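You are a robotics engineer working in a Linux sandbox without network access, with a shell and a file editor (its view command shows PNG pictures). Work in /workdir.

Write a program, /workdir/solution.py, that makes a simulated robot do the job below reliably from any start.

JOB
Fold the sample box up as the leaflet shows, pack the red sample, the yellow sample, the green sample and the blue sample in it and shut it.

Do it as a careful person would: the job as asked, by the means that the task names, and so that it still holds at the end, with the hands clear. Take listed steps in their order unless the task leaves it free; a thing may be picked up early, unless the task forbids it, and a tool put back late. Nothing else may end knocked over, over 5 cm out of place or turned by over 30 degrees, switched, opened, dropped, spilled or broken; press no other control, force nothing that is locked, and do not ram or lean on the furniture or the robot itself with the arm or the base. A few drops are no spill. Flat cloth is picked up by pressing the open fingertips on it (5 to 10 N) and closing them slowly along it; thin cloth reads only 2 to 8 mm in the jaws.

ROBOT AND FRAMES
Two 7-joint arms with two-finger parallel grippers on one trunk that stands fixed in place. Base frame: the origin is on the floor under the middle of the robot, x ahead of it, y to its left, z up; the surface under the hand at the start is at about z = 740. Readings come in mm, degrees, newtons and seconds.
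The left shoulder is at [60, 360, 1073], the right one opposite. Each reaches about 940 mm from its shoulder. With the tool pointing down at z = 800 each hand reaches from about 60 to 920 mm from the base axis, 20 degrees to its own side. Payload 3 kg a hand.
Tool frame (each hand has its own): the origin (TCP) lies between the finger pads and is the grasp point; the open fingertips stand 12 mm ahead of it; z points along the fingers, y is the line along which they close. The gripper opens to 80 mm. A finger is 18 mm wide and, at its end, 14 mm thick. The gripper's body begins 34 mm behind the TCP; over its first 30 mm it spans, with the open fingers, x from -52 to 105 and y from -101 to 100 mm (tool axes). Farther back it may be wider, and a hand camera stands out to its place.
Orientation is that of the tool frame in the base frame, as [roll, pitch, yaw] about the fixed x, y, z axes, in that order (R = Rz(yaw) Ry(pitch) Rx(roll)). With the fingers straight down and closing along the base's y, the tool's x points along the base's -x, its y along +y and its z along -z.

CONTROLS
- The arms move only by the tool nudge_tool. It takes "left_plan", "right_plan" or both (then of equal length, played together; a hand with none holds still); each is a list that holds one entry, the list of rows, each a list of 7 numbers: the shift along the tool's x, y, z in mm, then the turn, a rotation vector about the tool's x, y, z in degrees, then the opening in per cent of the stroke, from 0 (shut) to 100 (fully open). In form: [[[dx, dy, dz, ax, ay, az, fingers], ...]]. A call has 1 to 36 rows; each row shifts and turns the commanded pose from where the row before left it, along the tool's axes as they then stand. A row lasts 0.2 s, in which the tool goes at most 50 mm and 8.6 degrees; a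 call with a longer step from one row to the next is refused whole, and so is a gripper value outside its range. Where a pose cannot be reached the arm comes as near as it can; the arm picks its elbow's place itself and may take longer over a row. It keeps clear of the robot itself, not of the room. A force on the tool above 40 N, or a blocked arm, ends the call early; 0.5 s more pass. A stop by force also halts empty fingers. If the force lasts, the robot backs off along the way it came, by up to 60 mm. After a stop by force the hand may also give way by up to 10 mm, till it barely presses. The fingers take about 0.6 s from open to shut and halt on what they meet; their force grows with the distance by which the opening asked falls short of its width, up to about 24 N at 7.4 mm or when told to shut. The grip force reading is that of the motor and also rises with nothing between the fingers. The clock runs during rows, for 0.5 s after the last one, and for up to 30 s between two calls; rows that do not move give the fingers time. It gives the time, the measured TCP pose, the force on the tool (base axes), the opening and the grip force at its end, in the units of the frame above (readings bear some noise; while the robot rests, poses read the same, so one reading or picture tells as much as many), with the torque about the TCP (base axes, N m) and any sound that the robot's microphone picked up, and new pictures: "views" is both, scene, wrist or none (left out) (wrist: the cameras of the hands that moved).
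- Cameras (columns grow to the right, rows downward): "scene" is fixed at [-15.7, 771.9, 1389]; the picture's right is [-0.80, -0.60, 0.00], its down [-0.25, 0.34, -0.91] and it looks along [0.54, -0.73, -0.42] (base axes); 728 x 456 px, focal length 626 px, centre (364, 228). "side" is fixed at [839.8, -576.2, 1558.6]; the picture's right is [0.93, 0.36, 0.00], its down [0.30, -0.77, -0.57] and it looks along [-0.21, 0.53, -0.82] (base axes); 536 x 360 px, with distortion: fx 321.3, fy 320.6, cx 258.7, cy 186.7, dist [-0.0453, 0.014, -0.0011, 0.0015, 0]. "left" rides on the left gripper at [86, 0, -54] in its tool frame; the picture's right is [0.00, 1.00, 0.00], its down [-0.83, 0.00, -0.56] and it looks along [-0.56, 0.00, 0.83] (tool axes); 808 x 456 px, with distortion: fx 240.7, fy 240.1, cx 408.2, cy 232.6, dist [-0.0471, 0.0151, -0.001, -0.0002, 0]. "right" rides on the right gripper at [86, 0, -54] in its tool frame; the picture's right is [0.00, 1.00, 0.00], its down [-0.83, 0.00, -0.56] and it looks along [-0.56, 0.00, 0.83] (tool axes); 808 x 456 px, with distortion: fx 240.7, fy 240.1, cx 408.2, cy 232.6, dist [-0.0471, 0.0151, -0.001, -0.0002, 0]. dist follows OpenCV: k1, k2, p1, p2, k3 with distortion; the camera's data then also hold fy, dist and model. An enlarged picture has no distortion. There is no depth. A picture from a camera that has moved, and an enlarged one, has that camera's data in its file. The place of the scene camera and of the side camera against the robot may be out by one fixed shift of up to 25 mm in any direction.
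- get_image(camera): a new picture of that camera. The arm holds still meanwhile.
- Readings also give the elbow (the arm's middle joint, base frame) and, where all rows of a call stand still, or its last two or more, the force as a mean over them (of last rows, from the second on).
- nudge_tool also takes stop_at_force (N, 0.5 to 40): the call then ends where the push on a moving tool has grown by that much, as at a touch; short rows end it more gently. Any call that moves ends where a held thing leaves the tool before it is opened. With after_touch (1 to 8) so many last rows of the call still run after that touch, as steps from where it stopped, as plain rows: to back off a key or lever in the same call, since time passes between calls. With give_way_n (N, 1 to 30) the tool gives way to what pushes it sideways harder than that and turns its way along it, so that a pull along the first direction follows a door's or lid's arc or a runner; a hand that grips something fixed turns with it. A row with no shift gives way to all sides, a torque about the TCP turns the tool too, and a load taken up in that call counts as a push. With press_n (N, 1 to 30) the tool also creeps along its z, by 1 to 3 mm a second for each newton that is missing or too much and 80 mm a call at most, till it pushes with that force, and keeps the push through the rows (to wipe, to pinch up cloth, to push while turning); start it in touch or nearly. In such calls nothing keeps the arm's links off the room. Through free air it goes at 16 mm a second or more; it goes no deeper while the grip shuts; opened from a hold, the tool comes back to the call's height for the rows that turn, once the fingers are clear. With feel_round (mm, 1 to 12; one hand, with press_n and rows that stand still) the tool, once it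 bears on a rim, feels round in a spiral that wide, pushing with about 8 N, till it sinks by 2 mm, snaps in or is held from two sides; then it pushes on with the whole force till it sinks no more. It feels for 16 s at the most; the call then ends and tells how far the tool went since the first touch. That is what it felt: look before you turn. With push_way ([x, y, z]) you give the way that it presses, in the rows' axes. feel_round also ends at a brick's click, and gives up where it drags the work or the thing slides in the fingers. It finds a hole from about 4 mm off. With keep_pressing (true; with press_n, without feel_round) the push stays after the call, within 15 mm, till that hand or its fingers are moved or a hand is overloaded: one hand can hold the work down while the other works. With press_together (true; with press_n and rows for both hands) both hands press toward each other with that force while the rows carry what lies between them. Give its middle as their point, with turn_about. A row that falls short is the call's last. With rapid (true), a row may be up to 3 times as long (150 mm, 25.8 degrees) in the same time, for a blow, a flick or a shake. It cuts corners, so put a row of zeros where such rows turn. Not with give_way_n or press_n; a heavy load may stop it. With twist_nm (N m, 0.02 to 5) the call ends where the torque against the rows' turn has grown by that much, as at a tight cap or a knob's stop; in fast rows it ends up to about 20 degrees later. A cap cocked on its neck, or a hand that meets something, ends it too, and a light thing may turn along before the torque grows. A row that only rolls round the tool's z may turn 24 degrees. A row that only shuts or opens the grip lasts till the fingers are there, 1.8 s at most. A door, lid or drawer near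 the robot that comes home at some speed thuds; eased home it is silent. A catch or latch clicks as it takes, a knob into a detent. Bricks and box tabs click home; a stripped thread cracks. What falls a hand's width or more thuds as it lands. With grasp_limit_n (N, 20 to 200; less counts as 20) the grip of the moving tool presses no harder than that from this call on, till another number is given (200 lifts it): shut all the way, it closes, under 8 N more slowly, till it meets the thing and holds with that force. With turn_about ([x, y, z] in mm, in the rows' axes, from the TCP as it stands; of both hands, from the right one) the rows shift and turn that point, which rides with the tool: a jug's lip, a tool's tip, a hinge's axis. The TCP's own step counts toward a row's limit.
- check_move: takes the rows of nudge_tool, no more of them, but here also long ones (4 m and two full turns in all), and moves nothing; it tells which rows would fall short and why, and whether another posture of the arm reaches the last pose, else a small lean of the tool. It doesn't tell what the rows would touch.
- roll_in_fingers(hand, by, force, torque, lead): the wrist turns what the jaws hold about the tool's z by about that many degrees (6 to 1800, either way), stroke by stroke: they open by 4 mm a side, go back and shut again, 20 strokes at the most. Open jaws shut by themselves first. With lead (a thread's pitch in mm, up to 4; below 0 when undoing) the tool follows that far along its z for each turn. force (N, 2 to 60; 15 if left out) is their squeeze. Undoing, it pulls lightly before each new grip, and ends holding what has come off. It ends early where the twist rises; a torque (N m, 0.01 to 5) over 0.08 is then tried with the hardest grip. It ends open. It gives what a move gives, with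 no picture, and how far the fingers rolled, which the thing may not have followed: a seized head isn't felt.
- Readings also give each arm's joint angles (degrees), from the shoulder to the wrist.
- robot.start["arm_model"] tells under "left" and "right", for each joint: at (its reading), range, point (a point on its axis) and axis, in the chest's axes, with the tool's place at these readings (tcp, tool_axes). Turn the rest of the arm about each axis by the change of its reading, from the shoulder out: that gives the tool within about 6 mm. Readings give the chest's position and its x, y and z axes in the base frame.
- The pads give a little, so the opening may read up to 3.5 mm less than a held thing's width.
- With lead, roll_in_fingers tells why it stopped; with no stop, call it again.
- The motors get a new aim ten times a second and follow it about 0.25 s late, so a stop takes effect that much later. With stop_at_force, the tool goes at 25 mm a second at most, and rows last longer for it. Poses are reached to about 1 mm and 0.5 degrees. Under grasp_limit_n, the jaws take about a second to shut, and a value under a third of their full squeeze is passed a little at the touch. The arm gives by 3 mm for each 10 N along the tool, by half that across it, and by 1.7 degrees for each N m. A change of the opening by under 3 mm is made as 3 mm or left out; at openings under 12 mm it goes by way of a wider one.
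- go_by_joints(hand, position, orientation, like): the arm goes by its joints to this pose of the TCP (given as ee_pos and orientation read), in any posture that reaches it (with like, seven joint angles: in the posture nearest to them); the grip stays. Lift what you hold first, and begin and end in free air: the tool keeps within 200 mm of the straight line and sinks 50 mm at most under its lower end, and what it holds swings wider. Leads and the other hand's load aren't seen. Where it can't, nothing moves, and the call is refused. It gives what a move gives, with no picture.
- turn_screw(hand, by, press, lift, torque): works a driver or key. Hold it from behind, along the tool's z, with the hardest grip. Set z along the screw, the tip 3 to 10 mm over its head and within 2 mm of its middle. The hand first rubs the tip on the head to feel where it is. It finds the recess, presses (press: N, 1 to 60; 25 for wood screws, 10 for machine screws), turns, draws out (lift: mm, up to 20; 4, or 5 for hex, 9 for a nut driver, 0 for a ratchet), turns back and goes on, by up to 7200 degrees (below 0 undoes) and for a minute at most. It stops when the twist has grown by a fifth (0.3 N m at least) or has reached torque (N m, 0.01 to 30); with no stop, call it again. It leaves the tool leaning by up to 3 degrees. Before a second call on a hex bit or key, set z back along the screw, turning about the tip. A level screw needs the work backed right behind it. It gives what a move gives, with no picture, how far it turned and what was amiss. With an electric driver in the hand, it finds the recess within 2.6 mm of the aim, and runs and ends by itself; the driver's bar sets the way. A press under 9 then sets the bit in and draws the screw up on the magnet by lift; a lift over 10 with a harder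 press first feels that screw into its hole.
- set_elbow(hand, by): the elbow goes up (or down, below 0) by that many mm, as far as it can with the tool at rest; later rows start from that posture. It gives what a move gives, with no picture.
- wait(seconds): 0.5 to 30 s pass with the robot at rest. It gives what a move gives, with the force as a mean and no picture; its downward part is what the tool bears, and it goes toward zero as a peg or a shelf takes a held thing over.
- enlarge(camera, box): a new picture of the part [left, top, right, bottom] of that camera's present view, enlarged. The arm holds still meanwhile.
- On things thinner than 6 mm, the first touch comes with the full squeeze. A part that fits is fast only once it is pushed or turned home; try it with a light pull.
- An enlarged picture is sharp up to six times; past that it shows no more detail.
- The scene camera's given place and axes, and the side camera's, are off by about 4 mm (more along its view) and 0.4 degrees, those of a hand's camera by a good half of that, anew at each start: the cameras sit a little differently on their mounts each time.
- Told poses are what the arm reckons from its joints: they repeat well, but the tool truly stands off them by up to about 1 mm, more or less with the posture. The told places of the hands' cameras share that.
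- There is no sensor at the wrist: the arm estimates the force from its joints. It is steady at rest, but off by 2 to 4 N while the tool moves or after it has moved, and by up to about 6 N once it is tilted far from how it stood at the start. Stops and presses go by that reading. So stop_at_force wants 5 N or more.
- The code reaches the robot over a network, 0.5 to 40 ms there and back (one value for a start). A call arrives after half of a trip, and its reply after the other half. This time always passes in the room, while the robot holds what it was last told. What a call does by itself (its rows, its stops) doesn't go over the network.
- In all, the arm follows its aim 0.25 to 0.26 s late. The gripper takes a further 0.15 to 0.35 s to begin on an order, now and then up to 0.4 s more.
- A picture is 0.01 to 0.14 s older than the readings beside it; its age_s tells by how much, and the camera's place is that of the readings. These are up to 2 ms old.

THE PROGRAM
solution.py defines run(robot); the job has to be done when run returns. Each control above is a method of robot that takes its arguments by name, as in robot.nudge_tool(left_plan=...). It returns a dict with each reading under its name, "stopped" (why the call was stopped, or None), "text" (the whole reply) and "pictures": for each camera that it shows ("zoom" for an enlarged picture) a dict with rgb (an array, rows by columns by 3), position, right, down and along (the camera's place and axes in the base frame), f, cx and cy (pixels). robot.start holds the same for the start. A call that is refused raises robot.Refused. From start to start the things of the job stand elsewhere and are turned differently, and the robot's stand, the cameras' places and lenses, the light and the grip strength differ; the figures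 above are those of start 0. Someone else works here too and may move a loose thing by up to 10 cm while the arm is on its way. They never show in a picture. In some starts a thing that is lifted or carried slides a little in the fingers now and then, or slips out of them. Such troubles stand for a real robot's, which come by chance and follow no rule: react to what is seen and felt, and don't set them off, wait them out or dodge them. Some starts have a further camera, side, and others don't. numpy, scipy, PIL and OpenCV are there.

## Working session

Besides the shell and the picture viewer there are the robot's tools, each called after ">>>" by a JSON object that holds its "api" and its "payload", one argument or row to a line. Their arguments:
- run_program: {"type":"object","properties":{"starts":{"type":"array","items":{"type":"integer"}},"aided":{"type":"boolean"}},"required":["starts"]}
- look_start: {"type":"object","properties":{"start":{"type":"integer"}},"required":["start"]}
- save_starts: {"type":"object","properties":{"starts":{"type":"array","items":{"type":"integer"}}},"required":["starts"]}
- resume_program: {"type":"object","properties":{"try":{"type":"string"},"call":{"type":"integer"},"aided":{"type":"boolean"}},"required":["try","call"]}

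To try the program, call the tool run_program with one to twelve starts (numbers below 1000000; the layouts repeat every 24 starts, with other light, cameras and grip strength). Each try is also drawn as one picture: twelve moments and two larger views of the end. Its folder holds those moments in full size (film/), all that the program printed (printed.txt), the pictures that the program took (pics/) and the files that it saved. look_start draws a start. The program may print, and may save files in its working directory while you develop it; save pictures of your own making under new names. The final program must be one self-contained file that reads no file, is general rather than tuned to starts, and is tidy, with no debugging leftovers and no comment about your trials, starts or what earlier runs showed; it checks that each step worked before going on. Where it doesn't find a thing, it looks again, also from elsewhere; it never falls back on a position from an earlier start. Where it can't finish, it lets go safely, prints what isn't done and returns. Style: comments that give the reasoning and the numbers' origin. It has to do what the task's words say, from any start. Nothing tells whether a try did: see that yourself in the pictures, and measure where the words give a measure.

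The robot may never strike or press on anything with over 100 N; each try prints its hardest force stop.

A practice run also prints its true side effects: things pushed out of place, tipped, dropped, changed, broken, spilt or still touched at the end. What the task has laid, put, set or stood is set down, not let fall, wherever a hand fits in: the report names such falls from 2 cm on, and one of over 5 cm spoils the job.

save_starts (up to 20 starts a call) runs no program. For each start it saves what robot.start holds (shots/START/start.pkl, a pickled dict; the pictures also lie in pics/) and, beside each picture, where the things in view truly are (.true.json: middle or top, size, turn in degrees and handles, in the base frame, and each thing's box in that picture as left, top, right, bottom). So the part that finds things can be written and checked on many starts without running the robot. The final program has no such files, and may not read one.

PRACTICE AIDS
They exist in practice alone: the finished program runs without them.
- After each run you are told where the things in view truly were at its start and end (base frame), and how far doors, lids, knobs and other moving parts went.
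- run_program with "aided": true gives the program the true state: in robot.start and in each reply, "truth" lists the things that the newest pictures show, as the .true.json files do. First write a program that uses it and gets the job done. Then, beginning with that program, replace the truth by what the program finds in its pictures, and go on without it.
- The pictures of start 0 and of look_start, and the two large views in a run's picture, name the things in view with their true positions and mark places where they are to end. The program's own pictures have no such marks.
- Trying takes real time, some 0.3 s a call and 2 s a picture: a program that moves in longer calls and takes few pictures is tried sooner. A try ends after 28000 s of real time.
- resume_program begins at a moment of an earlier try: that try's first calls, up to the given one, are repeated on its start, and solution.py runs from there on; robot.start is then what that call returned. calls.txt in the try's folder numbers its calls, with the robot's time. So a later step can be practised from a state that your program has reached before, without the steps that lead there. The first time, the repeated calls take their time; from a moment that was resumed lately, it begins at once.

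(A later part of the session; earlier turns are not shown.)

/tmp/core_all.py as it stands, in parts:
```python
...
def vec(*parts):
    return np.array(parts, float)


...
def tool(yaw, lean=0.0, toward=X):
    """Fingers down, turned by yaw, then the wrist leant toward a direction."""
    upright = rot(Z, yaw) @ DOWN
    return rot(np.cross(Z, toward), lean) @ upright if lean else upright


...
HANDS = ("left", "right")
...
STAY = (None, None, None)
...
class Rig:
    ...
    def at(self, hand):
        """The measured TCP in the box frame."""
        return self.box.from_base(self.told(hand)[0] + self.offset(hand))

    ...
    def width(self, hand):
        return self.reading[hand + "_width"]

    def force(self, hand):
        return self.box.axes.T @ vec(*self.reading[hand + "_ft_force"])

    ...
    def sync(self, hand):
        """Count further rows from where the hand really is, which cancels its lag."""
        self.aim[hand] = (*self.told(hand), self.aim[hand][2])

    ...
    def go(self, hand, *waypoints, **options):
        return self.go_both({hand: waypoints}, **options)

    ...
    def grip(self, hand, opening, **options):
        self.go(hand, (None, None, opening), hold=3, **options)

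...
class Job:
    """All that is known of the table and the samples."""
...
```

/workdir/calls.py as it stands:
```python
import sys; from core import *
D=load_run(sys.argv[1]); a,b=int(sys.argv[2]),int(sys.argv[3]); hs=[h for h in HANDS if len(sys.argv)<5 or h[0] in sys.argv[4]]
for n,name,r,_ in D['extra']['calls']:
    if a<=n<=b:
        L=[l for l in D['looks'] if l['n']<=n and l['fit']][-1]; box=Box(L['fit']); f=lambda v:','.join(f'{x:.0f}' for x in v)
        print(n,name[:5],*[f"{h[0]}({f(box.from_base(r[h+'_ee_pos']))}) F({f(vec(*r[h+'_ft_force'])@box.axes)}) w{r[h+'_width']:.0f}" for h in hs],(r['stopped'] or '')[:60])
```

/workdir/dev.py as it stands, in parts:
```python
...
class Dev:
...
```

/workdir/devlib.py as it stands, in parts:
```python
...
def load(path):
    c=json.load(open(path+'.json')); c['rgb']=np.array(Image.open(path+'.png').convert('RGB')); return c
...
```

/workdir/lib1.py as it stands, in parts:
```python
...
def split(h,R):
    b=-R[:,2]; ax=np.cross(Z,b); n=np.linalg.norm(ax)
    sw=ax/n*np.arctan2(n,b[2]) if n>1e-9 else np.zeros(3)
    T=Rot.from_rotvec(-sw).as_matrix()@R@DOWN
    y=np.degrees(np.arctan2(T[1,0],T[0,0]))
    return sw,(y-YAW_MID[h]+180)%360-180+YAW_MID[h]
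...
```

```bash
cd /workdir; ls runs/091_start142 runs/091_start142/film; python3 calls.py 091_start142 280 320 l
```

```text
runs/091_start142:
calls.txt
data.pkl
film
film.png
pics
printed.txt
solution.py

runs/091_start142/film:
00_0s.png
01_41s.png
02_72s.png
03_117s.png
04_173s.png
05_250s.png
06_319s.png
07_449s.png
08_626s.png
09_815s.png
10_903s.png
11_1035s.png
281 nudge l(2,178,123) F(0,1,-0) w38 
282 nudge l(3,179,121) F(0,0,-0) w38 
284 nudge l(2,181,121) F(1,-0,0) w38 
285 nudge l(2,181,121) F(1,-0,-0) w38 
286 nudge l(1,181,122) F(1,-0,-0) w38 
287 nudge l(1,181,122) F(1,-0,-0) w38 
289 nudge l(2,179,101) F(-0,1,-1) w38 
290 nudge l(2,180,86) F(-1,-1,0) w38 
291 nudge l(2,76,64) F(0,-0,5) w38 
292 nudge l(2,70,62) F(1,2,4) w34 
293 nudge l(3,65,60) F(-0,4,6) w37 
294 nudge l(3,60,54) F(1,-0,5) w34 
295 nudge l(3,59,51) F(0,-0,9) w31 
296 nudge l(3,59,44) F(0,-2,8) w26 
297 nudge l(3,61,40) F(1,-2,10) w21 
298 nudge l(3,61,40) F(-0,-2,9) w21 
299 nudge l(3,57,34) F(-0,-2,3) w32 
300 nudge l(3,53,30) F(-1,1,0) w43 
301 nudge l(3,53,27) F(-0,0,-0) w42 
302 nudge l(2,55,24) F(-0,-1,0) w38 
303 nudge l(3,58,20) F(-1,-0,0) w30 
304 nudge l(3,61,18) F(-1,-2,-0) w26 
305 nudge l(3,63,18) F(-1,-3,1) w24 
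306 nudge l(3,66,18) F(-1,-2,1) w24 
307 nudge l(3,69,18) F(-2,-2,0) w23 
308 nudge l(3,69,18) F(-2,-2,-0) w23 
309 nudge l(3,69,18) F(-2,-1,0) w23 
310 nudge l(3,69,18) F(-1,-1,2) w28 
311 nudge l(3,70,18) F(-1,1,-1) w22 
312 nudge l(3,69,18) F(-2,0,-1) w21 
313 nudge l(3,69,18) F(-2,-0,-1) w21 
314 nudge l(3,69,18) F(-1,-1,-0) w26 
315 nudge l(3,69,18) F(-1,-0,-1) w22 
316 nudge l(3,69,18) F(-1,-0,-1) w22 
317 nudge l(3,69,18) F(-0,-1,0) w27 
318 nudge l(3,69,18) F(-0,-0,-0) w22 
319 nudge l(3,69,18) F(-0,-0,-0) w22 
320 nudge l(3,69,19) F(-0,-1,0) w28 
```

View /workdir/runs/091_start142/film/08_626s.png

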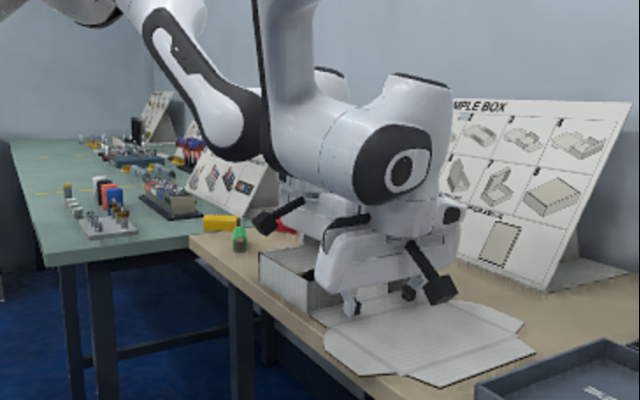

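```bash
cd /workdir; for r in 091_start143 091_start141 091_start138 091_start137; do echo == $r; grep -n '>> #' runs/$r/printed.txt | grep -i -A1 roll | head -3; done; cat build.py | head -80; cat dev.py | head -120
```

```text
== 091_start143
30:>> #280 roll_inner_wall t=568 real=805
35:>> #328 raise_back t=658 real=982
== 091_start141
30:>> #280 roll_inner_wall t=585 real=814
35:>> #323 press_tabs_home t=663 real=964
== 091_start138
32:>> #300 roll_inner_wall t=614 real=876
39:>> #345 raise_back t=694 real=1031
== 091_start137
29:>> #274 roll_inner_wall t=566 real=805
32:>> #314 drag_blank t=640 real=940
#!/usr/bin/env python3
"""build.py [final] [--resume RUN CALL] [--exp FILE] [--trace name=A,B ...] [-v]"""
import sys,glob,pickle,base64,py_compile
a=sys.argv[1:]
src='\n\n'.join(open(f).read().rstrip('\n')+'\n' for f in sorted(glob.glob('/workdir/src/*.py')))
src=src.replace('import Rotation\n\n\n#','import Rotation\n\n#')
if 'final' not in a:
    res=None; tr={}; ex=''
    if '--resume' in a:
        i=a.index('--resume'); P=pickle.load(open(glob.glob(f'/workdir/runs/{a[i+1]}*/data.pkl')[0],'rb'))['points']; n=int(a[i+2])
        res=(n,base64.b64encode(P[n][1]).decode()); print('resume at',n,P[n][0])
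    if '--exp' in a: ex=open(a[a.index('--exp')+1]).read()
    for x in a:
        if '=' in x: k,v=x.split('='); tr[k]=v.split(',') if v else True
    st='survey drag_blank turn_blank raise_side turn_ear lift_inner_wall raise_front roll_inner_wall press_tabs_home raise_back bend_in_air crease_on_table pack shut_lid'.split()
    src+=f'\nRESUME={res!r}\nTRACE={tr!r}\nVERBOSE={"-v" in a}\nSTAGES={st!r}\n'+open('/workdir/dev.py').read()+ex
open('/workdir/solution.py','w').write(src); py_compile.compile('/workdir/solution.py',doraise=True); print(len(src.splitlines()),'lines')

# ======================= development wrapper (not part of the program) =======================
import pickle, base64, traceback, time, zlib
np.set_printoptions(precision=1, suppress=True, linewidth=220)
SHORT={('side',-1):'NS',('side',1):'FS',('ear',-1,1):'NFE',('ear',1,1):'FFE',('ear',-1,-1):'NBE',('ear',1,-1):'FBE','front':'FW','top':'WT','inner':'IW','back':'BW','lid':'LID','flap':'FL',('wing',-1):'NW',('wing',1):'FWG'}
TRUE={'right side':'NS','left side':'FS','right front ear':'NFE','left front ear':'FFE','right back ear':'NBE','left back ear':'FBE','front wall':'FW','wall top':'WT','inner wall':'IW','back wall':'BW','lid':'LID','lid flap':'FL','right lid wing':'NW','left lid wing':'FWG'}
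class Dev:
    n=0; T={}; rig=None; looks=[]; gap=(99,); trace=False; points={}; t0=time.time(); fmax=(0,)
class Spy:
    def __init__(s,robot): s.r=robot; s.start=robot.start; s.Refused=robot.Refused; s.see(robot.start)
    def see(s,r):
        for t in r.get('truth') or []: Dev.T[t['name'].replace('sample box ','')]=dict(t,n=Dev.n)
    def __getattr__(s,name):
        def call(**k):
            if Dev.trace and name=='nudge_tool': k['views']='wrist'
            r=getattr(s.r,name)(**k)
            Dev.n+=1
            s.see(r)
            if name=='go_by_joints': print(f'  #{Dev.n} unwind',k['hand'],np.round(Dev.rig.reading[k['hand']+'_joint angles'][:3]),'->',np.round(r[k['hand']+'_joint angles'][:3]),r['stopped'] or '')
            if name=='set_elbow' and (VERBOSE or r['stopped']): print(f'  #{Dev.n} elbow',k,np.round(Dev.rig.reading[k['hand']+'_joint angles'][:5]),'->',np.round(r[k['hand']+'_joint angles'][:5]),r['stopped'] or '')
            if 'left_joint angles' in r: Dev.extra.setdefault('calls',[]).append((Dev.n,name,{k:v for k,v in r.items() if k.startswith(('left_','right_','stopped'))},'other arm' in r['text']))
            if name=='nudge_tool':
                ex=[l for l in r['text'].split('\n') if not l.startswith(('t:','left_','right_','chest','stops so','left joints','right joints','truth','picture','hardest')) and l.strip()]
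                if ex and not ('stop_at_force' in k and len(ex)==1): print(f'  #{Dev.n} TXT',[e[:170] for e in ex])
                if Dev.trace:
                    g=Dev.rig; g.reading=r; f=lambda v:','.join(f'{x:.0f}' for x in v)
                    print(f'  #{Dev.n}',*[f"{h[0]}({f(g.at(h))}) F({f(g.force(h))}) w{g.width(h):.0f}" for h in HANDS if h+'_plan' in k],true_line(Dev.trace))
            return r
        return call
def true_line(only=None):
    if 'sample box' not in Dev.T: return ''
    b=Dev.T['sample box']
    return ' '.join(f"{v}{Dev.T[k]['now']:.0f}" for k,v in TRUE.items() if k in Dev.T and Dev.T[k]['n']==Dev.n and abs(Dev.T[k]['now'])>.5 and (only is True or not only or v in only))+f" |{b['centre'][0]:.0f},{b['centre'][1]:.0f},{b['centre'][2]-741:.0f} y{wrap(b['yaw']-180):.0f} t{b['tilt']}"
def true_state():
    if 'sample box' not in Dev.T: return None
    b=Dev.T['sample box']; inv={v:k for k,v in SHORT.items()}
    return {'x':b['centre'][0],'y':b['centre'][1],'z':740.,'yaw':wrap(b['yaw']-180),**{inv[v]:Dev.T[k]['now'] for k,v in TRUE.items() if k in Dev.T}}
def pack_view(v):
    d={k:x for k,x in v.__dict__.items() if k not in('colour','pale','hands','rgb')}; d['mount']=v.mount.copy()
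    d['png']=cv2.imencode('.png',v.rgb)[1]; d['handposes']=v.handposes; return d
_View_init=View.__init__
def _vi(s,picture,mount,own,other): _View_init(s,picture,mount,own,other); s.handposes=(own,other); s.n=Dev.n
View.__init__=_vi
_fit_box=fit_box
def fit_box(box,views,scans):
    t=time.time(); r=_fit_box(box,views,scans); T=true_state()
    Dev.looks.append(dict(n=Dev.n,prior=box.state,views=[pack_view(v) for v in views],scans=scans,fit=r and r.state,truth=T))
    e=r or box; sup=support(e,views)
    line=f"#{Dev.n} look{len(views)} {'ok' if r else 'NONE'} {sup[0]}/{sup[1]} {time.time()-t:.0f}s "
    if T:
        line+=f"d({e['x']-T['x']:.1f},{e['y']-T['y']:.1f},{e['yaw']-T['yaw']:.1f}) "+' '.join(f"{SHORT[k]}{e[k]:.0f}/{T[k]:.0f}" for k in SHORT if k in T and (k in scans or abs(e[k]-T[k])>3))
    else: line+=f"({e['x']:.1f},{e['y']:.1f},{e['yaw']:.1f}) "+' '.join(f"{SHORT[k]}{e[k]:.0f}" for k in SHORT if k in scans or abs(e[k]-box[k])>3)
    if len(views)>1 or not r or VERBOSE or np.linalg.norm(e.origin-box.origin)>4: print(line)
    return r
_BODY=[block(-22,22,-100,100,-100,-34),block(-32,32,-102,102,-100,-55),block(-52,-28,-17,17,-80,-46),block(74,112,-15,15,-80,-47),block(-48,48,-48,48,-260,-100)]
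def hand_gap(a,b):
    pts=np.vstack([HAND_POINTS,finger_points(a[2])])@a[1].T+a[0]; q=(pts-b[0])@b[1]
    S=_BODY+[block(-9,9,s*b[2]/2,s*(b[2]/2+15),-34,12) for s in(-1,1)]
    return min((q@x.normals.T-x.offsets).max(1).min() for x in S)
_paths=Rig.paths
def _p(s,routes,step,turn):
    P=_paths(s,routes,step,turn); n=len(next(iter(P.values())))
    for i in range(n):
        a,b=[(q[0]+s.offset(h),q[1],q[2]) for h in HANDS for q in [P[h][i] if h in P else s.aim[h]]]
        if np.linalg.norm(a[0]-b[0])<330:
            g=min(hand_gap(a,b),hand_gap(b,a))
            if g<Dev.gap[0]: Dev.gap=(g,Dev.n+1)
    return P
Rig.paths=_p
def stage(name):
    f=globals()[name]
    def w(*a,**k):
        job=Dev.job; tag=name+str([x for x in a[1:] if isinstance(x,(int,str,tuple))] or '')
        Dev.points[Dev.n]=(tag,job_state(job)); Dev.gap=(99,); n0=Dev.n; old=Dev.trace
        if name in TRACE: Dev.trace=TRACE[name]
        print(f'>> #{Dev.n} {tag} t={job.rig.reading["t"]:.0f} real={time.time()-Dev.t0:.0f}')
        try: return f(*a,**k)
        finally:
            Dev.trace=old
            if Dev.gap[0]<12: print('   hand gap',round(Dev.gap[0]),'at',Dev.gap[1])
    globals()[name]=w
def job_state(job):
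    g=job.rig; d=dict(box=g.box.state,mount=g.mount,sink=g.sink,aim=g.aim,clicks=g.clicks)
    for k,v in job.__dict__.items():
        if k=='table' and v is not None: d[k]={a:b for a,b in v.__dict__.items() if a in('level','edge','right_end','left_end','heights')}
        elif k=='samples': d[k]={a:b and (b.foot,b.yaw,b.slope,b.roll) for a,b in v.items()}
        elif k=='work' and v is not None: d[k]=v.state
        elif k!='rig': d[k]=v
    return zlib.compress(pickle.dumps(d))
def load_state(job,blob):
    d=pickle.loads(zlib.decompress(base64.b64decode(blob))); g=job.rig
    g.box=Box(d.pop('box')); g.mount=d.pop('mount'); g.sink=d.pop('sink'); g.aim=d.pop('aim'); g.clicks=d.pop('clicks')
    for k,v in d.items():
        if k=='table' and v is not None: job.table=Table.__new__(Table); job.table.__dict__.update(v)
        elif k=='samples': job.samples={a:b and Sample(*b) for a,b in v.items()}
        elif k=='work' and v is not None: job.work=Box(v)
        else: setattr(job,k,v)
for _n in STAGES:
    if _n in globals(): stage(_n)
_Job_init=Job.__init__
def _ji(s,robot):
    _Job_init(s,robot); Dev.job=s; Dev.rig=s.rig
    if RESUME: load_state(s,RESUME[1]); Dev.n=RESUME[0]
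Job.__init__=_ji
_run=run
def run(robot):
    Dev.n=0; Dev.T={}; Dev.looks=[]; Dev.points={}; Dev.t0=time.time(); Dev.extra={}
    try: (globals().get('experiment') or _run)(Spy(robot))
    except Exception: print(traceback.format_exc()[-900:])
    finally:
        print('END',Dev.n,true_line(),f'real={time.time()-Dev.t0:.0f}')
        pickle.dump(dict(looks=Dev.looks,points=Dev.points,extra=Dev.extra,T=Dev.T),open('data.pkl','wb'))
        print('\n'*4000)
_see=Job.see
def _s(job,name,views,near=None):
    t=time.time(); ok=_see(job,name,views,near); T=Dev.T.get(name+' sample'); s=job.samples.get(name)
    Dev.extra.setdefault('sees',[]).append(dict(n=Dev.n,name=name,views=[pack_view(v) for v in views],box=job.rig.box.state,ok=ok,fit=s and (s.foot,s.yaw),truth=T))
    if ok and (s.roll or s.slope or (T and T['tilt']>10)) and views[0].pose()[0][2]<1200 and np.linalg.norm(s.foot-views[0].pose()[0])<450: print(f'#{Dev.n} see{len(views)} {name}',s.foot+MIDDLE,f'yaw{s.yaw:.0f} slope{s.slope:.0f} roll{wrap(s.roll):.0f}',T and (T['centre'],T['yaw'],T['tilt']))
    elif len(views)==2 and near is not None and (not ok or not T or np.linalg.norm(s.foot[:2]-T['centre'][:2])<25): pass
    elif not ok: print(f'#{Dev.n} see {name} NONE')
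```

```bash
cd /workdir; python3 calls.py 091_start143 291 322 l; python3 calls.py 091_start141 291 322 l
```

```text
291 nudge l(-0,77,63) F(-1,1,7) w38 
292 nudge l(-0,69,60) F(-0,2,5) w33 
293 nudge l(-0,65,58) F(-2,4,6) w37 
294 nudge l(1,62,53) F(-2,3,8) w33 
295 nudge l(0,60,50) F(-1,3,11) w30 
296 nudge l(1,60,43) F(-1,1,9) w25 
297 nudge l(2,61,40) F(-2,1,2) w22 stopped in row 4 (left hand): the held thing left the tool; 
298 nudge l(-1,62,36) F(-0,1,3) w23 stopped in row 2 (left hand): the held thing left the tool; 
299 nudge l(-0,62,36) F(-2,0,6) w22 
300 nudge l(-0,62,36) F(-2,0,6) w22 
301 nudge l(-0,60,32) F(-0,1,2) w33 
302 nudge l(0,54,29) F(0,3,3) w42 
303 nudge l(-0,54,24) F(1,0,1) w42 
304 nudge l(-0,56,22) F(1,0,2) w40 
305 nudge l(-0,59,17) F(-2,0,2) w33 
306 nudge l(-0,61,16) F(-1,1,0) w26 
307 nudge l(0,63,17) F(-2,1,2) w21 
308 nudge l(1,67,18) F(-3,-0,2) w19 
309 nudge l(0,70,17) F(-2,-1,3) w18 
310 nudge l(0,70,17) F(-3,-0,2) w18 
311 nudge l(0,70,17) F(-3,-0,1) w18 
312 nudge l(0,70,17) F(-3,0,1) w18 
313 nudge l(0,71,17) F(-3,0,0) w17 
314 nudge l(0,71,17) F(-3,0,0) w17 
315 nudge l(0,70,17) F(-2,-2,1) w23 
316 nudge l(-0,71,17) F(-1,2,1) w9 
317 nudge l(1,70,17) F(-4,4,10) w9 
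318 nudge l(1,70,17) F(-1,2,1) w9 
319 nudge l(1,69,15) F(-4,5,24) w9 
320 nudge l(-0,71,15) F(1,0,4) w49 
321 nudge l(-0,70,109) F(-2,2,0) w49 
322 nudge l(-0,70,109) F(-2,1,1) w49 
291 nudge l(-2,78,63) F(2,-1,7) w38 
292 nudge l(-2,71,60) F(1,1,4) w34 
293 nudge l(-2,65,58) F(1,1,4) w36 
294 nudge l(-2,62,53) F(1,-0,4) w36 
295 nudge l(-3,60,49) F(1,1,7) w31 
296 nudge l(-2,61,43) F(-1,-1,11) w26 
297 nudge l(-4,63,35) F(-1,-3,3) w22 
298 nudge l(-4,63,35) F(-2,-2,4) w22 
299 nudge l(-3,60,33) F(-2,-2,4) w32 
300 nudge l(-2,55,29) F(0,-2,3) w42 
301 nudge l(-3,55,26) F(2,-1,4) w42 
302 nudge l(-2,56,23) F(0,-3,4) w37 
303 nudge l(-2,59,18) F(-0,-0,1) w29 
304 nudge l(-2,61,19) F(-0,1,2) w22 stopped in row 2 (left hand): the held thing left the tool; 
305 nudge l(-3,62,16) F(-0,0,1) w24 
306 nudge l(-2,64,17) F(1,-1,3) w17 stopped in row 4 (left hand): the held thing left the tool; 
307 nudge l(-3,64,17) F(0,-0,2) w16 
308 nudge l(-3,68,17) F(-0,-2,1) w9 stopped in row 4 (left hand): the held thing left the tool; 
309 nudge l(-3,68,16) F(-0,-2,2) w9 
310 nudge l(-2,71,16) F(-1,-0,1) w9 
311 nudge l(-3,72,16) F(1,-1,-1) w9 
312 nudge l(-2,71,16) F(-1,1,7) w9 
313 nudge l(-2,71,16) F(0,-1,0) w9 
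314 nudge l(-1,70,16) F(-6,4,23) w9 
315 nudge l(-3,72,15) F(0,-1,1) w50 
316 nudge l(-3,72,110) F(0,-2,-0) w50 
317 nudge l(-3,72,110) F(-0,-2,0) w50 
318 nudge l(-2,72,150) F(0,-1,-1) w50 
319 nudge l(-80,334,260) F(1,-2,1) w50 
320 nudge l(-81,333,260) F(-1,-1,2) w50 
322 nudge l(-81,333,260) F(-0,-0,3) w50 
```

```bash
cd /workdir; python3 calls.py 091_start142 362 380 l;  sed -n 25,60p runs/091_start142/printed.txt | grep -v '^\s*$' | cut -c1-220
```

```text
362 nudge l(3,70,19) F(-1,0,2) w23 
363 nudge l(3,70,19) F(-0,-0,0) w23 
364 nudge l(3,70,19) F(-1,-0,-0) w23 
365 nudge l(3,69,19) F(-1,-1,0) w28 
366 nudge l(3,69,19) F(-1,-0,-0) w23 
367 nudge l(3,69,19) F(-1,1,3) w23 
368 nudge l(4,68,19) F(0,0,6) w22 
369 nudge l(4,68,19) F(-1,-1,-1) w22 
370 nudge l(5,67,18) F(-7,5,23) w22 
371 nudge l(4,69,18) F(-1,-1,4) w50 
372 nudge l(2,70,112) F(1,-2,-1) w50 
373 nudge l(3,69,111) F(1,-2,-0) w50 
374 nudge l(2,70,151) F(0,-0,-1) w50 
375 nudge l(-77,331,260) F(-0,-2,-0) w50 
376 nudge l(-77,330,260) F(-1,-1,-0) w50 
378 nudge l(-77,330,261) F(-0,-1,0) w50 
380 nudge l(3,182,122) F(-0,-0,-1) w38 
>> #239 lift_inner_wall t=495 real=700
#260 look2 ok 526/540 0s d(-1.5,1.0,0.2) NS82/86 WT29/25
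>> #260 raise_front t=539 real=761
   hand gap 7 at 271
#280 look2 ok 524/541 0s d(-1.5,1.5,0.2) NS81/84 FW40/40 WT29/28
>> #280 roll_inner_wall t=586 real=827
#379 look2 ok 492/526 3s d(-1.1,1.4,-0.3) FW40/42 WT76/57 IW100/44
>> #379 roll_inner_wall t=786 real=1190
  #396 TXT ['stopped in row 2 (left hand): the force on the tool passed its limit at 44 N (the readings are from after the stop); the commanded pose is now the measured one']
rolling the inner wall in: stopped in row 2 (left hand): the force on the tool passed its limit at 44 N (the readings are from after the stop); the commanded pose is now the measured one
#405 look2 ok 472/502 3s d(-1.8,1.1,-0.4) NS86/90 FW42/41 WT62/57 IW100/44
>> #405 roll_inner_wall t=839 real=1269
  #422 TXT ['stopped in row 1 (left hand): the force on the tool passed its limit at 42 N (the readings are from after the stop); the commanded pose is now the measured one']
rolling the inner wall in: stopped in row 1 (left hand): the force on the tool passed its limit at 42 N (the readings are from after the stop); the commanded pose is now the measured one
  #431 unwind right [-32.  17.  47.] -> [10. 11.  5.] 
#432 look2 ok 472/491 3s d(-1.0,0.9,-0.2) NS85/90 FW60/40 WT-17/57 IW98/44
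>> #432 drag_blank t=892 real=1347
#449 look2 ok 469/492 5s d(-1.1,1.0,0.1) NS86/90 FW61/41 WT-18/57 IW98/44
>> #449 roll_inner_wall t=921 real=1391
#452 look1 NONE 111/190 1s d(-1.1,1.0,0.1) NS86/90 FW61/41 WT-18/57 IW98/44
  #466 TXT ['stopped in row 5 (left hand): the force on the tool passed its limit at 43 N (the readings are from after the stop); the commanded pose is now the measured one']
rolling the inner wall in: stopped in row 5 (left hand): the force on the tool passed its limit at 43 N (the readings are from after the stop); the commanded pose is now the measured one
#475 look2 ok 471/488 0s d(-1.1,0.4,-0.1) NS86/90 FW64/44 WT-19/57 IW98/44
>> #475 roll_inner_wall t=975 real=1468
#478 look1 NONE 108/189 1s d(-1.1,0.4,-0.1) NS86/90 FW64/44 WT-19/57 IW98/44
#483 look1 NONE 40/87 1s d(-1.1,0.4,-0.1) NS86/90 FW64/44 WT-19/57 IW98/44
  #492 TXT ['stopped in row 2 (left hand): the force on the tool passed its limit at 45 N (the readings are from after the stop); the commanded pose is now the measured one']
rolling the inner wall in: stopped in row 2 (left hand): the force on the tool passed its limit at 45 N (the readings are from after the stop); the commanded pose is now the measured one
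#501 look2 ok 472/494 0s d(-1.4,1.0,-0.1) NS86/90 FW61/41 WT-18/57 IW98/44
Stopped at: rolling the inner wall in. Not done: folding the tray, folding the lid, packing the samples, shutting the lid.
END 503 NS90 FS88 NFE86 NBE90 FBE90 IW44 |608,-156,1 y1 t0 real=1551
```

```bash
cd /workdir; cat > /tmp/e20.py <<'EOF'

def experiment(robot):
    job=Job(robot); rig=job.rig; Dev.n=320; Dev.trace=True
    for h in HANDS: rig.sync(h)
    rig.aim['left']=(*rig.aim['left'][:2],rig.width('left'))
    print('at',rig.at('left'),rig.at('right'),rig.force('right'),rig.width('left'))
    rig.go('left',(vec(0,70.75,17),tool(0),0),step=3,hold=6)
    rig.go('left',STAY,hold=10)
    print('A: lift')
    for z in (19,21,23):
        rig.grip('left',rig.width('left')+5)
        rig.go('left',(vec(0,70.75,z),None,None),step=3,hold=2)
        rig.grip('left',0)
        rig.go('left',STAY,hold=10)
        if rig.width('left')<9.8: break
EOF
./build.py --exp /tmp/e20.py --resume 091_start142 280
```

```text
resume at 280 roll_inner_wall
2472 lines
```

>>> {"api": "resume_program", "payload": {
  "try": "091_start142",
  "call": 320,
  "aided": true
}}

```text
start 142: the program ran to its end; ended at 692 s after 14 calls; force stops 0; side effects: sample box front is still touched; sample box back is still touched; sample box inner is still touched; picture: runs/092_start142/film.png
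truly, at the start (base frame, mm): sample box middle [701.0, -83.0, 741.0], turned -178.0 degrees; red sample middle [676.0, 169.0, 755.0], turned -54.0 degrees; sample box inside top [701.0, -84.0, 743.0], turned -178.0 degrees; yellow sample middle [572.0, 238.0, 755.0], turned 141.0 degrees; green sample middle [559.0, 108.0, 755.0], turned 69.0 degrees; blue sample middle [786.0, 134.0, 755.0], turned 18.0 degrees; piston needle middle [397.0, 310.0, 772.0], turned 90.0 degrees; piston needle middle [397.0, 360.0, 772.0], turned 90.0 degrees; piston needle middle [397.0, 410.0, 772.0], turned 90.0 degrees; valve spring middle [349.0, 310.0, 760.0], turned 90.0 degrees; valve spring middle [349.0, 360.0, 760.0], turned 90.0 degrees; needle stand middle [373.0, 360.0, 757.0], turned -90.0 degrees; valve spring middle [349.0, 410.0, 760.0], turned 90.0 degrees; sample box right back ear middle [590.0, -180.0, 741.0], turned to 0.0 degrees (shut 90.0, open 0.0); blue bonnet middle [413.0, 490.0, 770.0], turned 90.0 degrees; sample box right lid wing middle [603.0, -272.0, 741.0], turned to 0.0 degrees (shut 90.0, open 0.0)
truly, at the end (base frame, mm): sample box middle [608.0, -174.0, 742.0], turned -179.0 degrees; red sample middle [676.0, 169.0, 755.0], turned -54.0 degrees; sample box inside top [608.0, -176.0, 743.0], turned -179.0 degrees; yellow sample middle [572.0, 238.0, 755.0], turned 141.0 degrees; green sample middle [559.0, 108.0, 755.0], turned 69.0 degrees; blue sample middle [786.0, 134.0, 755.0], turned 18.0 degrees; sample box front wall middle [606.0, -85.0, 757.0], turned to 41.3 degrees (shut 90.0, open 0.0); sample box back wall middle [609.0, -268.0, 742.0], turned to 0.2 degrees (shut 90.0, open 0.0); sample box wall top middle [606.0, -67.0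, 775.0], turned to 28.0 degrees (shut 90.0, open 0.0); sample box inner wall middle [606.0, -87.0, 787.0], turned to 87.3 degrees (shut 90.0, open 0.0); sample box right front ear middle [543.0, -104.0, 766.0], turned to 84.0 degrees (shut 90.0, open 0.0); sample box right back ear middle [542.0, -243.0, 765.0], turned to 90.4 degrees (shut 90.0, open 0.0); sample box left front ear middle [671.0, -101.0, 766.0], turned to 83.0 degrees (shut 90.0, open 0.0); sample box left back ear middle [676.0, -241.0, 765.0], turned to 89.7 degrees (shut 90.0, open 0.0); sample box lid middle [610.0, -357.0, 742.0], turned to 0.0 degrees (shut 90.0, open 0.0); sample box right side middle [515.0, -175.0, 764.0], turned to 87.9 degrees (shut 90.0, open 0.0)
truly, parts that move: sample box right back ear turns from 90 (shut) to 0 (open) degrees: 0 at the start, -52.3 to 167.5 on the way, 90.4 at the end; sample box right lid wing turns from 90 (shut) to 0 (open) degrees: 0 at the start, 0 to 0 on the way, 0 at the end; sample box right front ear turns from 90 (shut) to 0 (open) degrees: -0 at the start, -52.4 to 153 on the way, 84 at the end; sample box lid turns from 90 (shut) to 0 (open) degrees: -0 at the start, -0 to 0.8 on the way, 0 at the end; sample box lid flap turns from 90 (shut) to 0 (open) degrees: 0 at the start, 0 to 0 on the way, -0 at the end; sample box inner wall turns from 90 (shut) to 0 (open) degrees: 0 at the start, -0.6 to 87.3 on the way, 87.3 at the end; sample box wall top turns from 90 (shut) to 0 (open) degrees: -0 at the start, -0.1 to 98.8 on the way, 28 at the end; sample box back wall turns from 90 (shut) to 0 (open) degrees: -0 at the start, -0.8 to 0.3 on the way, 0.2 at the end
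```

```bash
cd /workdir; grep -v '^\s*$' runs/092_start142/printed.txt | cut -c1-220; ls runs/092_start142/pics | tail
```

```text
at [ 0.6 70.7 17.8] [   0.8 -103.8   17. ] [-1.1 -0.6  2.9] 27.5
  #321 l(0,71,17) F(-0,-1,1) w23 FS88 NFE86 FFE85 NBE91 FBE90 FW43 WT51 IW71 |606,-168,1 y1 t0
  #322 l(-0,71,17) F(0,-0,-1) w22 FS88 NFE86 FFE85 NBE91 FBE90 FW43 WT49 IW73 |606,-168,1 y1 t0
A: lift
  #323 l(-0,71,17) F(-1,-0,0) w28 FS89 NFE85 FFE85 NBE91 FBE90 FW42 WT64 IW58 |606,-167,1 y1 t0
  #324 l(0,72,19) F(-0,-0,-2) w28 FS88 NFE86 FFE85 NBE91 FBE90 FW44 WT64 IW55 |606,-167,1 y1 t0
  #325 l(1,71,19) F(-1,-0,-2) w23 FS88 NFE85 FFE84 NBE90 FBE90 FW42 WT49 IW72 |607,-169,1 y1 t0
  #326 l(1,71,19) F(-1,-0,-2) w23 FS88 NFE85 FFE84 NBE90 FBE90 FW42 WT49 IW73 |607,-169,1 y1 t0
  #327 l(1,71,19) F(-1,-1,-2) w28 FS88 NFE85 FFE84 NBE90 FBE90 FW42 WT63 IW57 |607,-169,1 y1 t0
  #328 l(0,71,20) F(-1,-1,-2) w28 NS88 NFE85 FFE84 NBE90 FBE90 FW44 WT63 IW53 |607,-169,1 y1 t0
  #329 l(0,71,20) F(-0,-1,-2) w24 NS88 NFE84 FFE84 NBE90 FBE90 FW41 WT40 IW79 |607,-172,1 y1 t0
  #330 l(0,71,20) F(-0,-1,-2) w24 NS88 NFE84 FFE84 NBE90 FBE90 FW41 WT39 IW80 |607,-172,1 y1 t0
  #331 l(0,71,21) F(0,-2,-1) w28 NS88 NFE84 FFE83 NBE90 FBE90 FW41 WT60 IW57 |608,-172,1 y1 t0
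  #332 l(0,71,22) F(-1,-1,-1) w28 NS88 NFE84 FFE84 NBE90 FBE90 FW43 WT60 IW54 |608,-171,1 y1 t0
  #333 l(0,71,22) F(-0,-1,-1) w24 NS88 NFE84 FFE83 NBE90 FBE90 FW41 WT30 IW86 |607,-174,1 y1 t0
  #334 l(0,71,22) F(-1,-1,-1) w24 NS88 NFE84 FFE83 NBE90 FBE90 FW41 WT28 IW87 |608,-174,1 y1 t0
END 334 NS88 NFE84 FFE83 NBE90 FBE90 FW41 WT28 IW87 |608,-174,1 y1 t0 real=39
376_left.json
376_left.png
377_left.json
377_left.png
378_left.json
378_left.png
379_left.json
379_left.png
380_left.json
380_left.png
```

```bash
cd /workdir; ls runs/092_start142/pics | wc -l; ls -t runs/092_start142/pics | head -40 | tr '\n' ' '; tail -5 runs/092_start142/calls.txt | cut -c1-300; python3 - <<'EOF'
import pickle,zlib
d=pickle.load(open('runs/091_start142/data.pkl','rb'))
s=pickle.loads(zlib.decompress(d['points'][280][1])); print({k:round(v,1) for k,v in s['box'].items()}, s['mount']['left'], s['sink'])
for L in d['looks']:
    if 255<L['n']<385: print(L['n'],len(L['views']),L['fit'] and {k:round(L['fit'][k],1) for k in ('x','y','yaw','front','top','inner') if k in L['fit']}, {k:round(L['truth'][k],1) for k in ('x','y','yaw','front','top','inner')})
for c in d['extra']['calls']:
    if 288<c[0]<312: print(c[0],c[2]['left_ee_pos'],c[2]['left_width'],c[2]['left_gripper_force'],c[2]['right_ft_force'])
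EOF
```

```text
28
367_left.json 367_left.png 368_left.json 368_left.png 369_left.json 369_left.png 370_left.json 370_left.png 371_left.json 371_left.png 372_left.json 372_left.png 373_left.json 373_left.png 374_left.json 374_left.png 375_left.json 375_left.png 376_left.json 376_left.png 377_left.json 377_left.png 378_left.json 378_left.png 379_left.json 379_left.png 380_left.json 380_left.png 330 684.6 s nudge_tool
331 686.3 s nudge_tool
332 687.4 s nudge_tool
333 689.1 s nudge_tool
334 691.9 s nudge_tool
{'x': np.float64(604.5), 'y': np.float64(-152.5), 'z': np.float64(739.2), 'yaw': np.float64(1.2), ('side', 1): np.float64(82.0), ('ear', 1, 1): np.float64(81.7), ('ear', 1, -1): np.float64(90.2), ('side', -1): np.float64(80.6), ('ear', -1, 1): np.float64(83.9), ('ear', -1, -1): np.float64(90.7), 'top': np.float64(28.6), 'front': np.float64(40.2), 'inner': np.float64(0.5)} [-0.97800185  1.35396161  4.10620396 -0.04147405  0.08442701  0.09505497
 -2.00999781  1.86463117] {'left': np.float64(1.099999999999909), 'right': 0.0}
260 2 {'x': np.float64(603.5), 'y': np.float64(-153.0), 'yaw': np.float64(1.2), 'top': np.float64(28.5)} {'x': 605.0, 'y': -154.0, 'yaw': 1.0, 'front': 0.9, 'top': 25.3, 'inner': -0.6}
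263 1 {'x': np.float64(603.5), 'y': np.float64(-153.4), 'yaw': np.float64(1.2), 'top': np.float64(27.3)} {'x': 605.0, 'y': -154.0, 'yaw': 1.0, 'front': 0.9, 'top': 25.3, 'inner': -0.6}
268 1 {'x': np.float64(603.1), 'y': np.float64(-152.6), 'yaw': np.float64(0.8), 'top': np.float64(26.3)} {'x': 605.0, 'y': -154.0, 'yaw': 1.0, 'front': 0.9, 'top': 25.2, 'inner': -0.6}
280 2 {'x': np.float64(604.5), 'y': np.float64(-152.5), 'yaw': np.float64(1.2), 'front': np.float64(40.2), 'top': np.float64(28.6), 'inner': np.float64(0.5)} {'x': 606.0, 'y': -154.0, 'yaw': 1.0, 'front': 40.4, 'top': 28.0, 'inner': 1.5}
283 1 {'x': np.float64(604.8), 'y': np.float64(-153.8), 'yaw': np.float64(1.1), 'front': np.float64(40.7), 'top': np.float64(29.0), 'inner': np.float64(0.8)} {'x': 606.0, 'y': -154.0, 'yaw': 1.0, 'front': 40.4, 'top': 28.0, 'inner': 1.5}
288 1 {'x': np.float64(604.3), 'y': np.float64(-152.6), 'yaw': np.float64(0.8), 'front': np.float64(40.9), 'top': np.float64(28.5), 'inner': np.float64(0.2)} {'x': 606.0, 'y': -154.0, 'yaw': 1.0, 'front': 40.4, 'top': 28.0, 'inner': 1.5}
379 2 {'x': np.float64(606.9), 'y': np.float64(-167.6), 'yaw': np.float64(0.7), 'front': np.float64(40.2), 'top': np.float64(76.0), 'inner': np.float64(100.0)} {'x': 608.0, 'y': -169.0, 'yaw': 1.0, 'front': 41.8, 'top': 57.4, 'inner': 44.0}
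382 1 {'x': np.float64(606.6), 'y': np.float64(-169.5), 'yaw': np.float64(0.6), 'front': np.float64(40.0), 'top': np.float64(76.0), 'inner': np.float64(100.0)} {'x': 608.0, 'y': -169.0, 'yaw': 1.0, 'front': 41.8, 'top': 57.4, 'inner': 44.0}
289 [603.8, 26.8, 840.3] 38.5 0.0 [-9.1, -2.0, 28.6]
290 [603.9, 27.7, 824.8] 38.5 0.1 [-9.3, -2.1, 29.2]
291 [605.3, -76.2, 803.2] 38.5 0.2 [-8.5, -2.0, 28.1]
292 [605.5, -83.0, 800.7] 33.5 0.1 [-8.7, -1.9, 28.6]
293 [606.0, -87.9, 798.8] 36.8 0.1 [-8.5, -2.1, 28.5]
294 [606.4, -92.3, 793.7] 34.0 0.1 [-8.6, -2.0, 28.6]
295 [606.3, -93.4, 790.1] 30.8 0.0 [-8.3, -2.0, 28.3]
296 [606.8, -93.8, 783.6] 26.0 0.4 [-8.1, -1.9, 28.3]
297 [606.7, -91.4, 779.5] 21.0 3.0 [-7.9, -1.9, 28.3]
298 [606.8, -91.7, 778.8] 21.0 2.8 [-0.3, -1.7, 3.0]
299 [606.0, -95.4, 773.7] 32.2 0.9 [-0.4, -1.8, 3.3]
300 [606.2, -99.2, 768.9] 42.8 2.9 [-0.2, -1.6, 1.9]
301 [606.8, -99.2, 765.9] 42.5 0.2 [-0.4, -1.8, 2.1]
302 [605.8, -97.7, 762.8] 37.5 0.0 [-0.7, -1.5, 2.1]
303 [606.2, -94.8, 759.1] 30.5 0.0 [-0.4, -1.0, 2.3]
304 [606.3, -91.8, 757.1] 26.0 11.0 [-0.9, -0.4, 3.3]
305 [606.4, -89.6, 757.2] 24.5 23.6 [-0.5, 0.2, 4.0]
306 [606.3, -86.6, 757.1] 23.5 26.7 [-0.7, -0.7, 4.0]
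307 [605.8, -83.9, 757.2] 23.2 25.8 [-1.2, 0.2, 4.3]
308 [605.8, -83.7, 757.2] 23.0 25.0 [-1.0, 0.1, 4.4]
309 [605.9, -83.6, 757.2] 23.0 24.6 [-1.0, -0.5, 4.4]
310 [606.0, -83.7, 757.7] 28.0 0.4 [-1.0, -1.0, 2.8]
311 [605.9, -83.0, 756.8] 21.5 27.9 [-1.1, -1.6, 3.4]
```

View /workdir/runs/092_start142/pics/368_left.png

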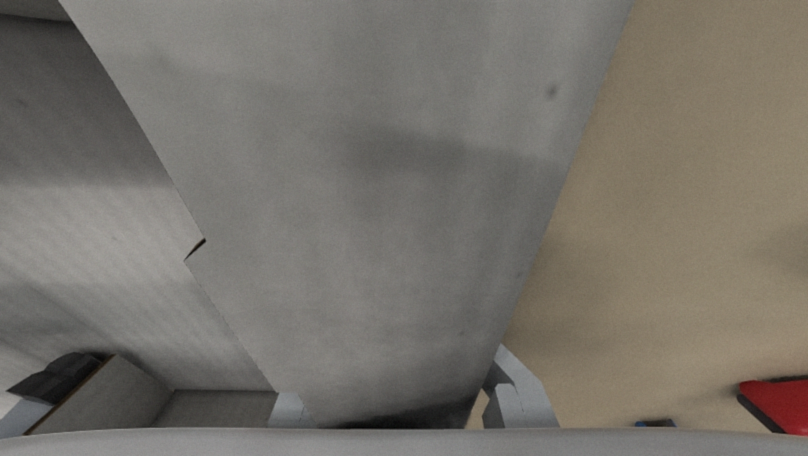

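View /workdir/runs/092_start142/film.png

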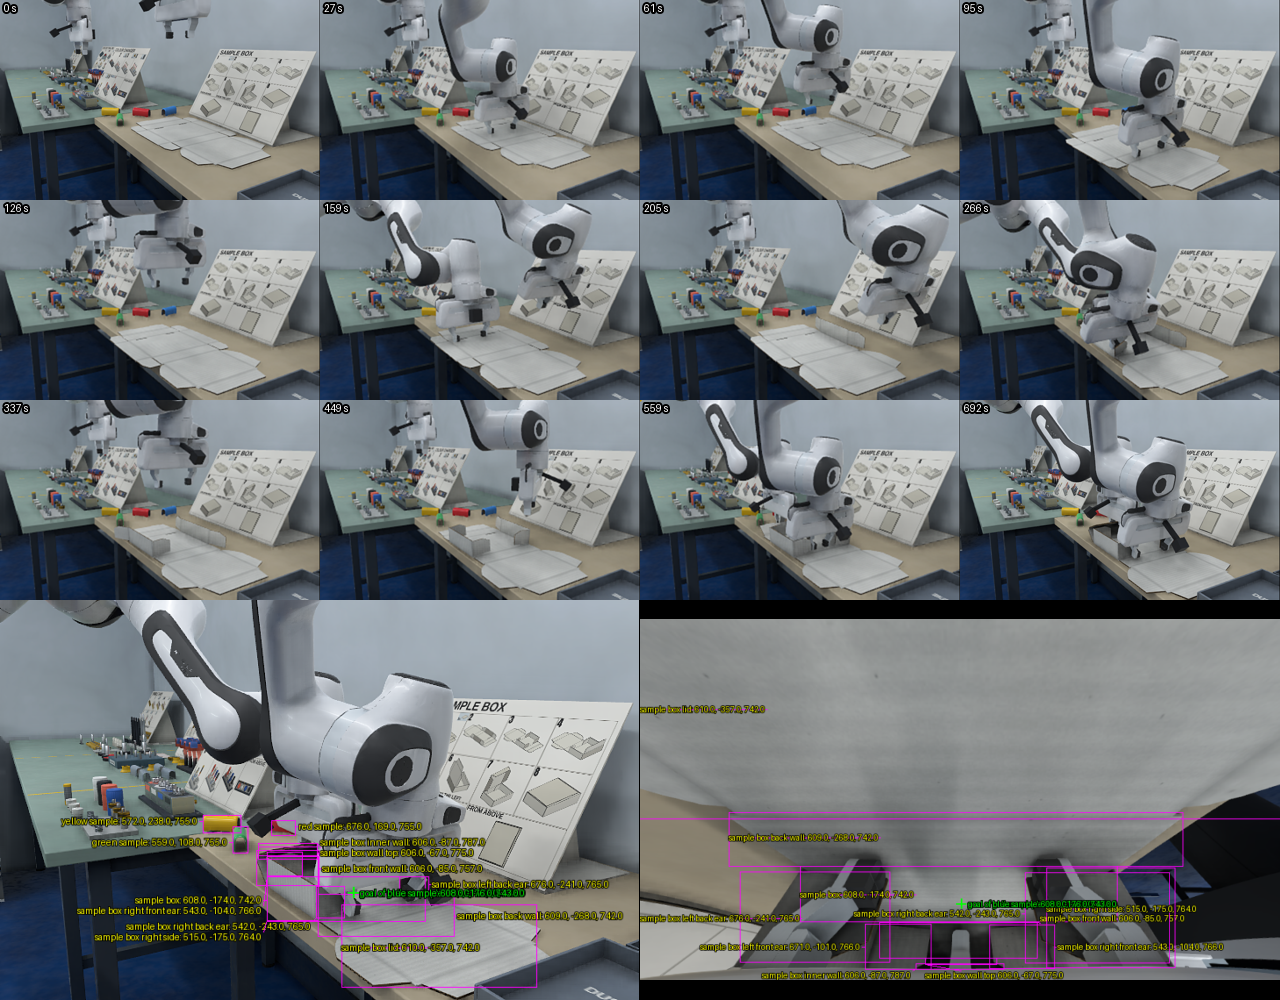

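```bash
cd /workdir; r=$(ls -d runs/*start98 | tail -2); echo $r; for x in $r; do grep -n 'limit' $x/printed.txt | head -3 | cut -c1-200; done; python3 - <<'EOF'
import pickle,glob,numpy as np
for f in sorted(glob.glob('runs/08[3-9]*/data.pkl')+glob.glob('runs/091*/data.pkl')):
    try: d=pickle.load(open(f,'rb'))
    except Exception as e: continue
    ps=sorted(d['points']); ns=[n for n in ps if d['points'][n][0].startswith('roll_inner')]
    if not ns: continue
    n=ns[0]; L=[l for l in d['looks'] if l['truth'] and len(l['views'])>1]
    a=[l for l in L if l['n']<=n]; b=[l for l in L if l['n']>n]
    if not a or not b: continue
    a,b=a[-1]['truth'],b[0]['truth']
    print(f.split('/')[1], 'dx %.0f dy %.0f dyaw %.0f'%(b['x']-a['x'],b['y']-a['y'],b['yaw']-a['yaw']),'FW %.0f WT %.0f IW %.0f'%(b['front'],b['top'],b['inner']))
EOF
```

```text
runs/089_start98 runs/090_start98
36:  #352 TXT ['stopped in row 3 (right hand): the force on the tool passed its limit at 104 N (the readings are from after the stop); the commanded pose is now the measured one']
37:rolling the inner wall in: stopped in row 3 (right hand): the force on the tool passed its limit at 104 N (the readings are from after the stop); the commanded pose is now the measured one
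084_start48 dx 1 dy 1 dyaw 0 FW 89 WT 80 IW 99
084_start50 dx 2 dy -2 dyaw 0 FW 90 WT 78 IW 100
084_start52 dx 1 dy -3 dyaw 0 FW 89 WT 80 IW 98
084_start53 dx 0 dy 0 dyaw 0 FW 89 WT 80 IW 99
084_start54 dx 1 dy -1 dyaw 1 FW 89 WT 81 IW 98
084_start56 dx 2 dy 1 dyaw 0 FW 90 WT 80 IW 99
084_start58 dx 3 dy -3 dyaw 0 FW 89 WT 82 IW 98
084_start59 dx 0 dy 1 dyaw 1 FW 89 WT 80 IW 99
084_start60 dx 2 dy -1 dyaw 0 FW 89 WT 80 IW 99
084_start61 dx 1 dy 2 dyaw 0 FW 89 WT 81 IW 98
084_start64 dx 1 dy 0 dyaw 1 FW 90 WT 79 IW 100
084_start68 dx 1 dy 0 dyaw 1 FW 90 WT 79 IW 100
089_start100 dx 1 dy 0 dyaw -1 FW 89 WT 80 IW 99
089_start101 dx 1 dy 1 dyaw 0 FW 89 WT 80 IW 99
089_start104 dx 2 dy -6 dyaw 0 FW 89 WT 80 IW 99
089_start106 dx 0 dy -2 dyaw 0 FW 90 WT 80 IW 99
089_start107 dx 3 dy -2 dyaw 0 FW 89 WT 80 IW 99
089_start108 dx 1 dy 1 dyaw 0 FW 90 WT 79 IW 100
089_start109 dx 1 dy 0 dyaw 0 FW 90 WT 79 IW 100
089_start112 dx 1 dy 0 dyaw 1 FW 90 WT 77 IW 102
089_start113 dx 3 dy -11 dyaw 0 FW 89 WT 80 IW 99
089_start115 dx 4 dy 0 dyaw 1 FW 90 WT 79 IW 100
089_start116 dx 1 dy 1 dyaw 0 FW 90 WT 80 IW 100
089_start98 dx 2 dy 3 dyaw 0 FW 90 WT 70 IW 108
091_start121 dx 1 dy 4 dyaw 0 FW 89 WT 80 IW 99
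091_start123 dx 0 dy 0 dyaw 0 FW 89 WT 80 IW 98
091_start127 dx 2 dy -1 dyaw 1 FW 89 WT 80 IW 99
091_start129 dx 0 dy 0 dyaw 0 FW 89 WT 80 IW 99
091_start131 dx 2 dy 3 dyaw 0 FW 90 WT 77 IW 102
091_start134 dx 0 dy -3 dyaw 0 FW 89 WT 80 IW 98
091_start135 dx 0 dy 2 dyaw 0 FW 90 WT 80 IW 99
091_start137 dx 1 dy 2 dyaw -1 FW 89 WT 80 IW 99
091_start138 dx 1 dy -3 dyaw 0 FW 89 WT 80 IW 98
091_start141 dx 3 dy 2 dyaw 0 FW 90 WT 78 IW 101
091_start142 dx 2 dy -15 dyaw 0 FW 42 WT 57 IW 44
091_start143 dx 2 dy -3 dyaw 0 FW 89 WT 80 IW 99
```

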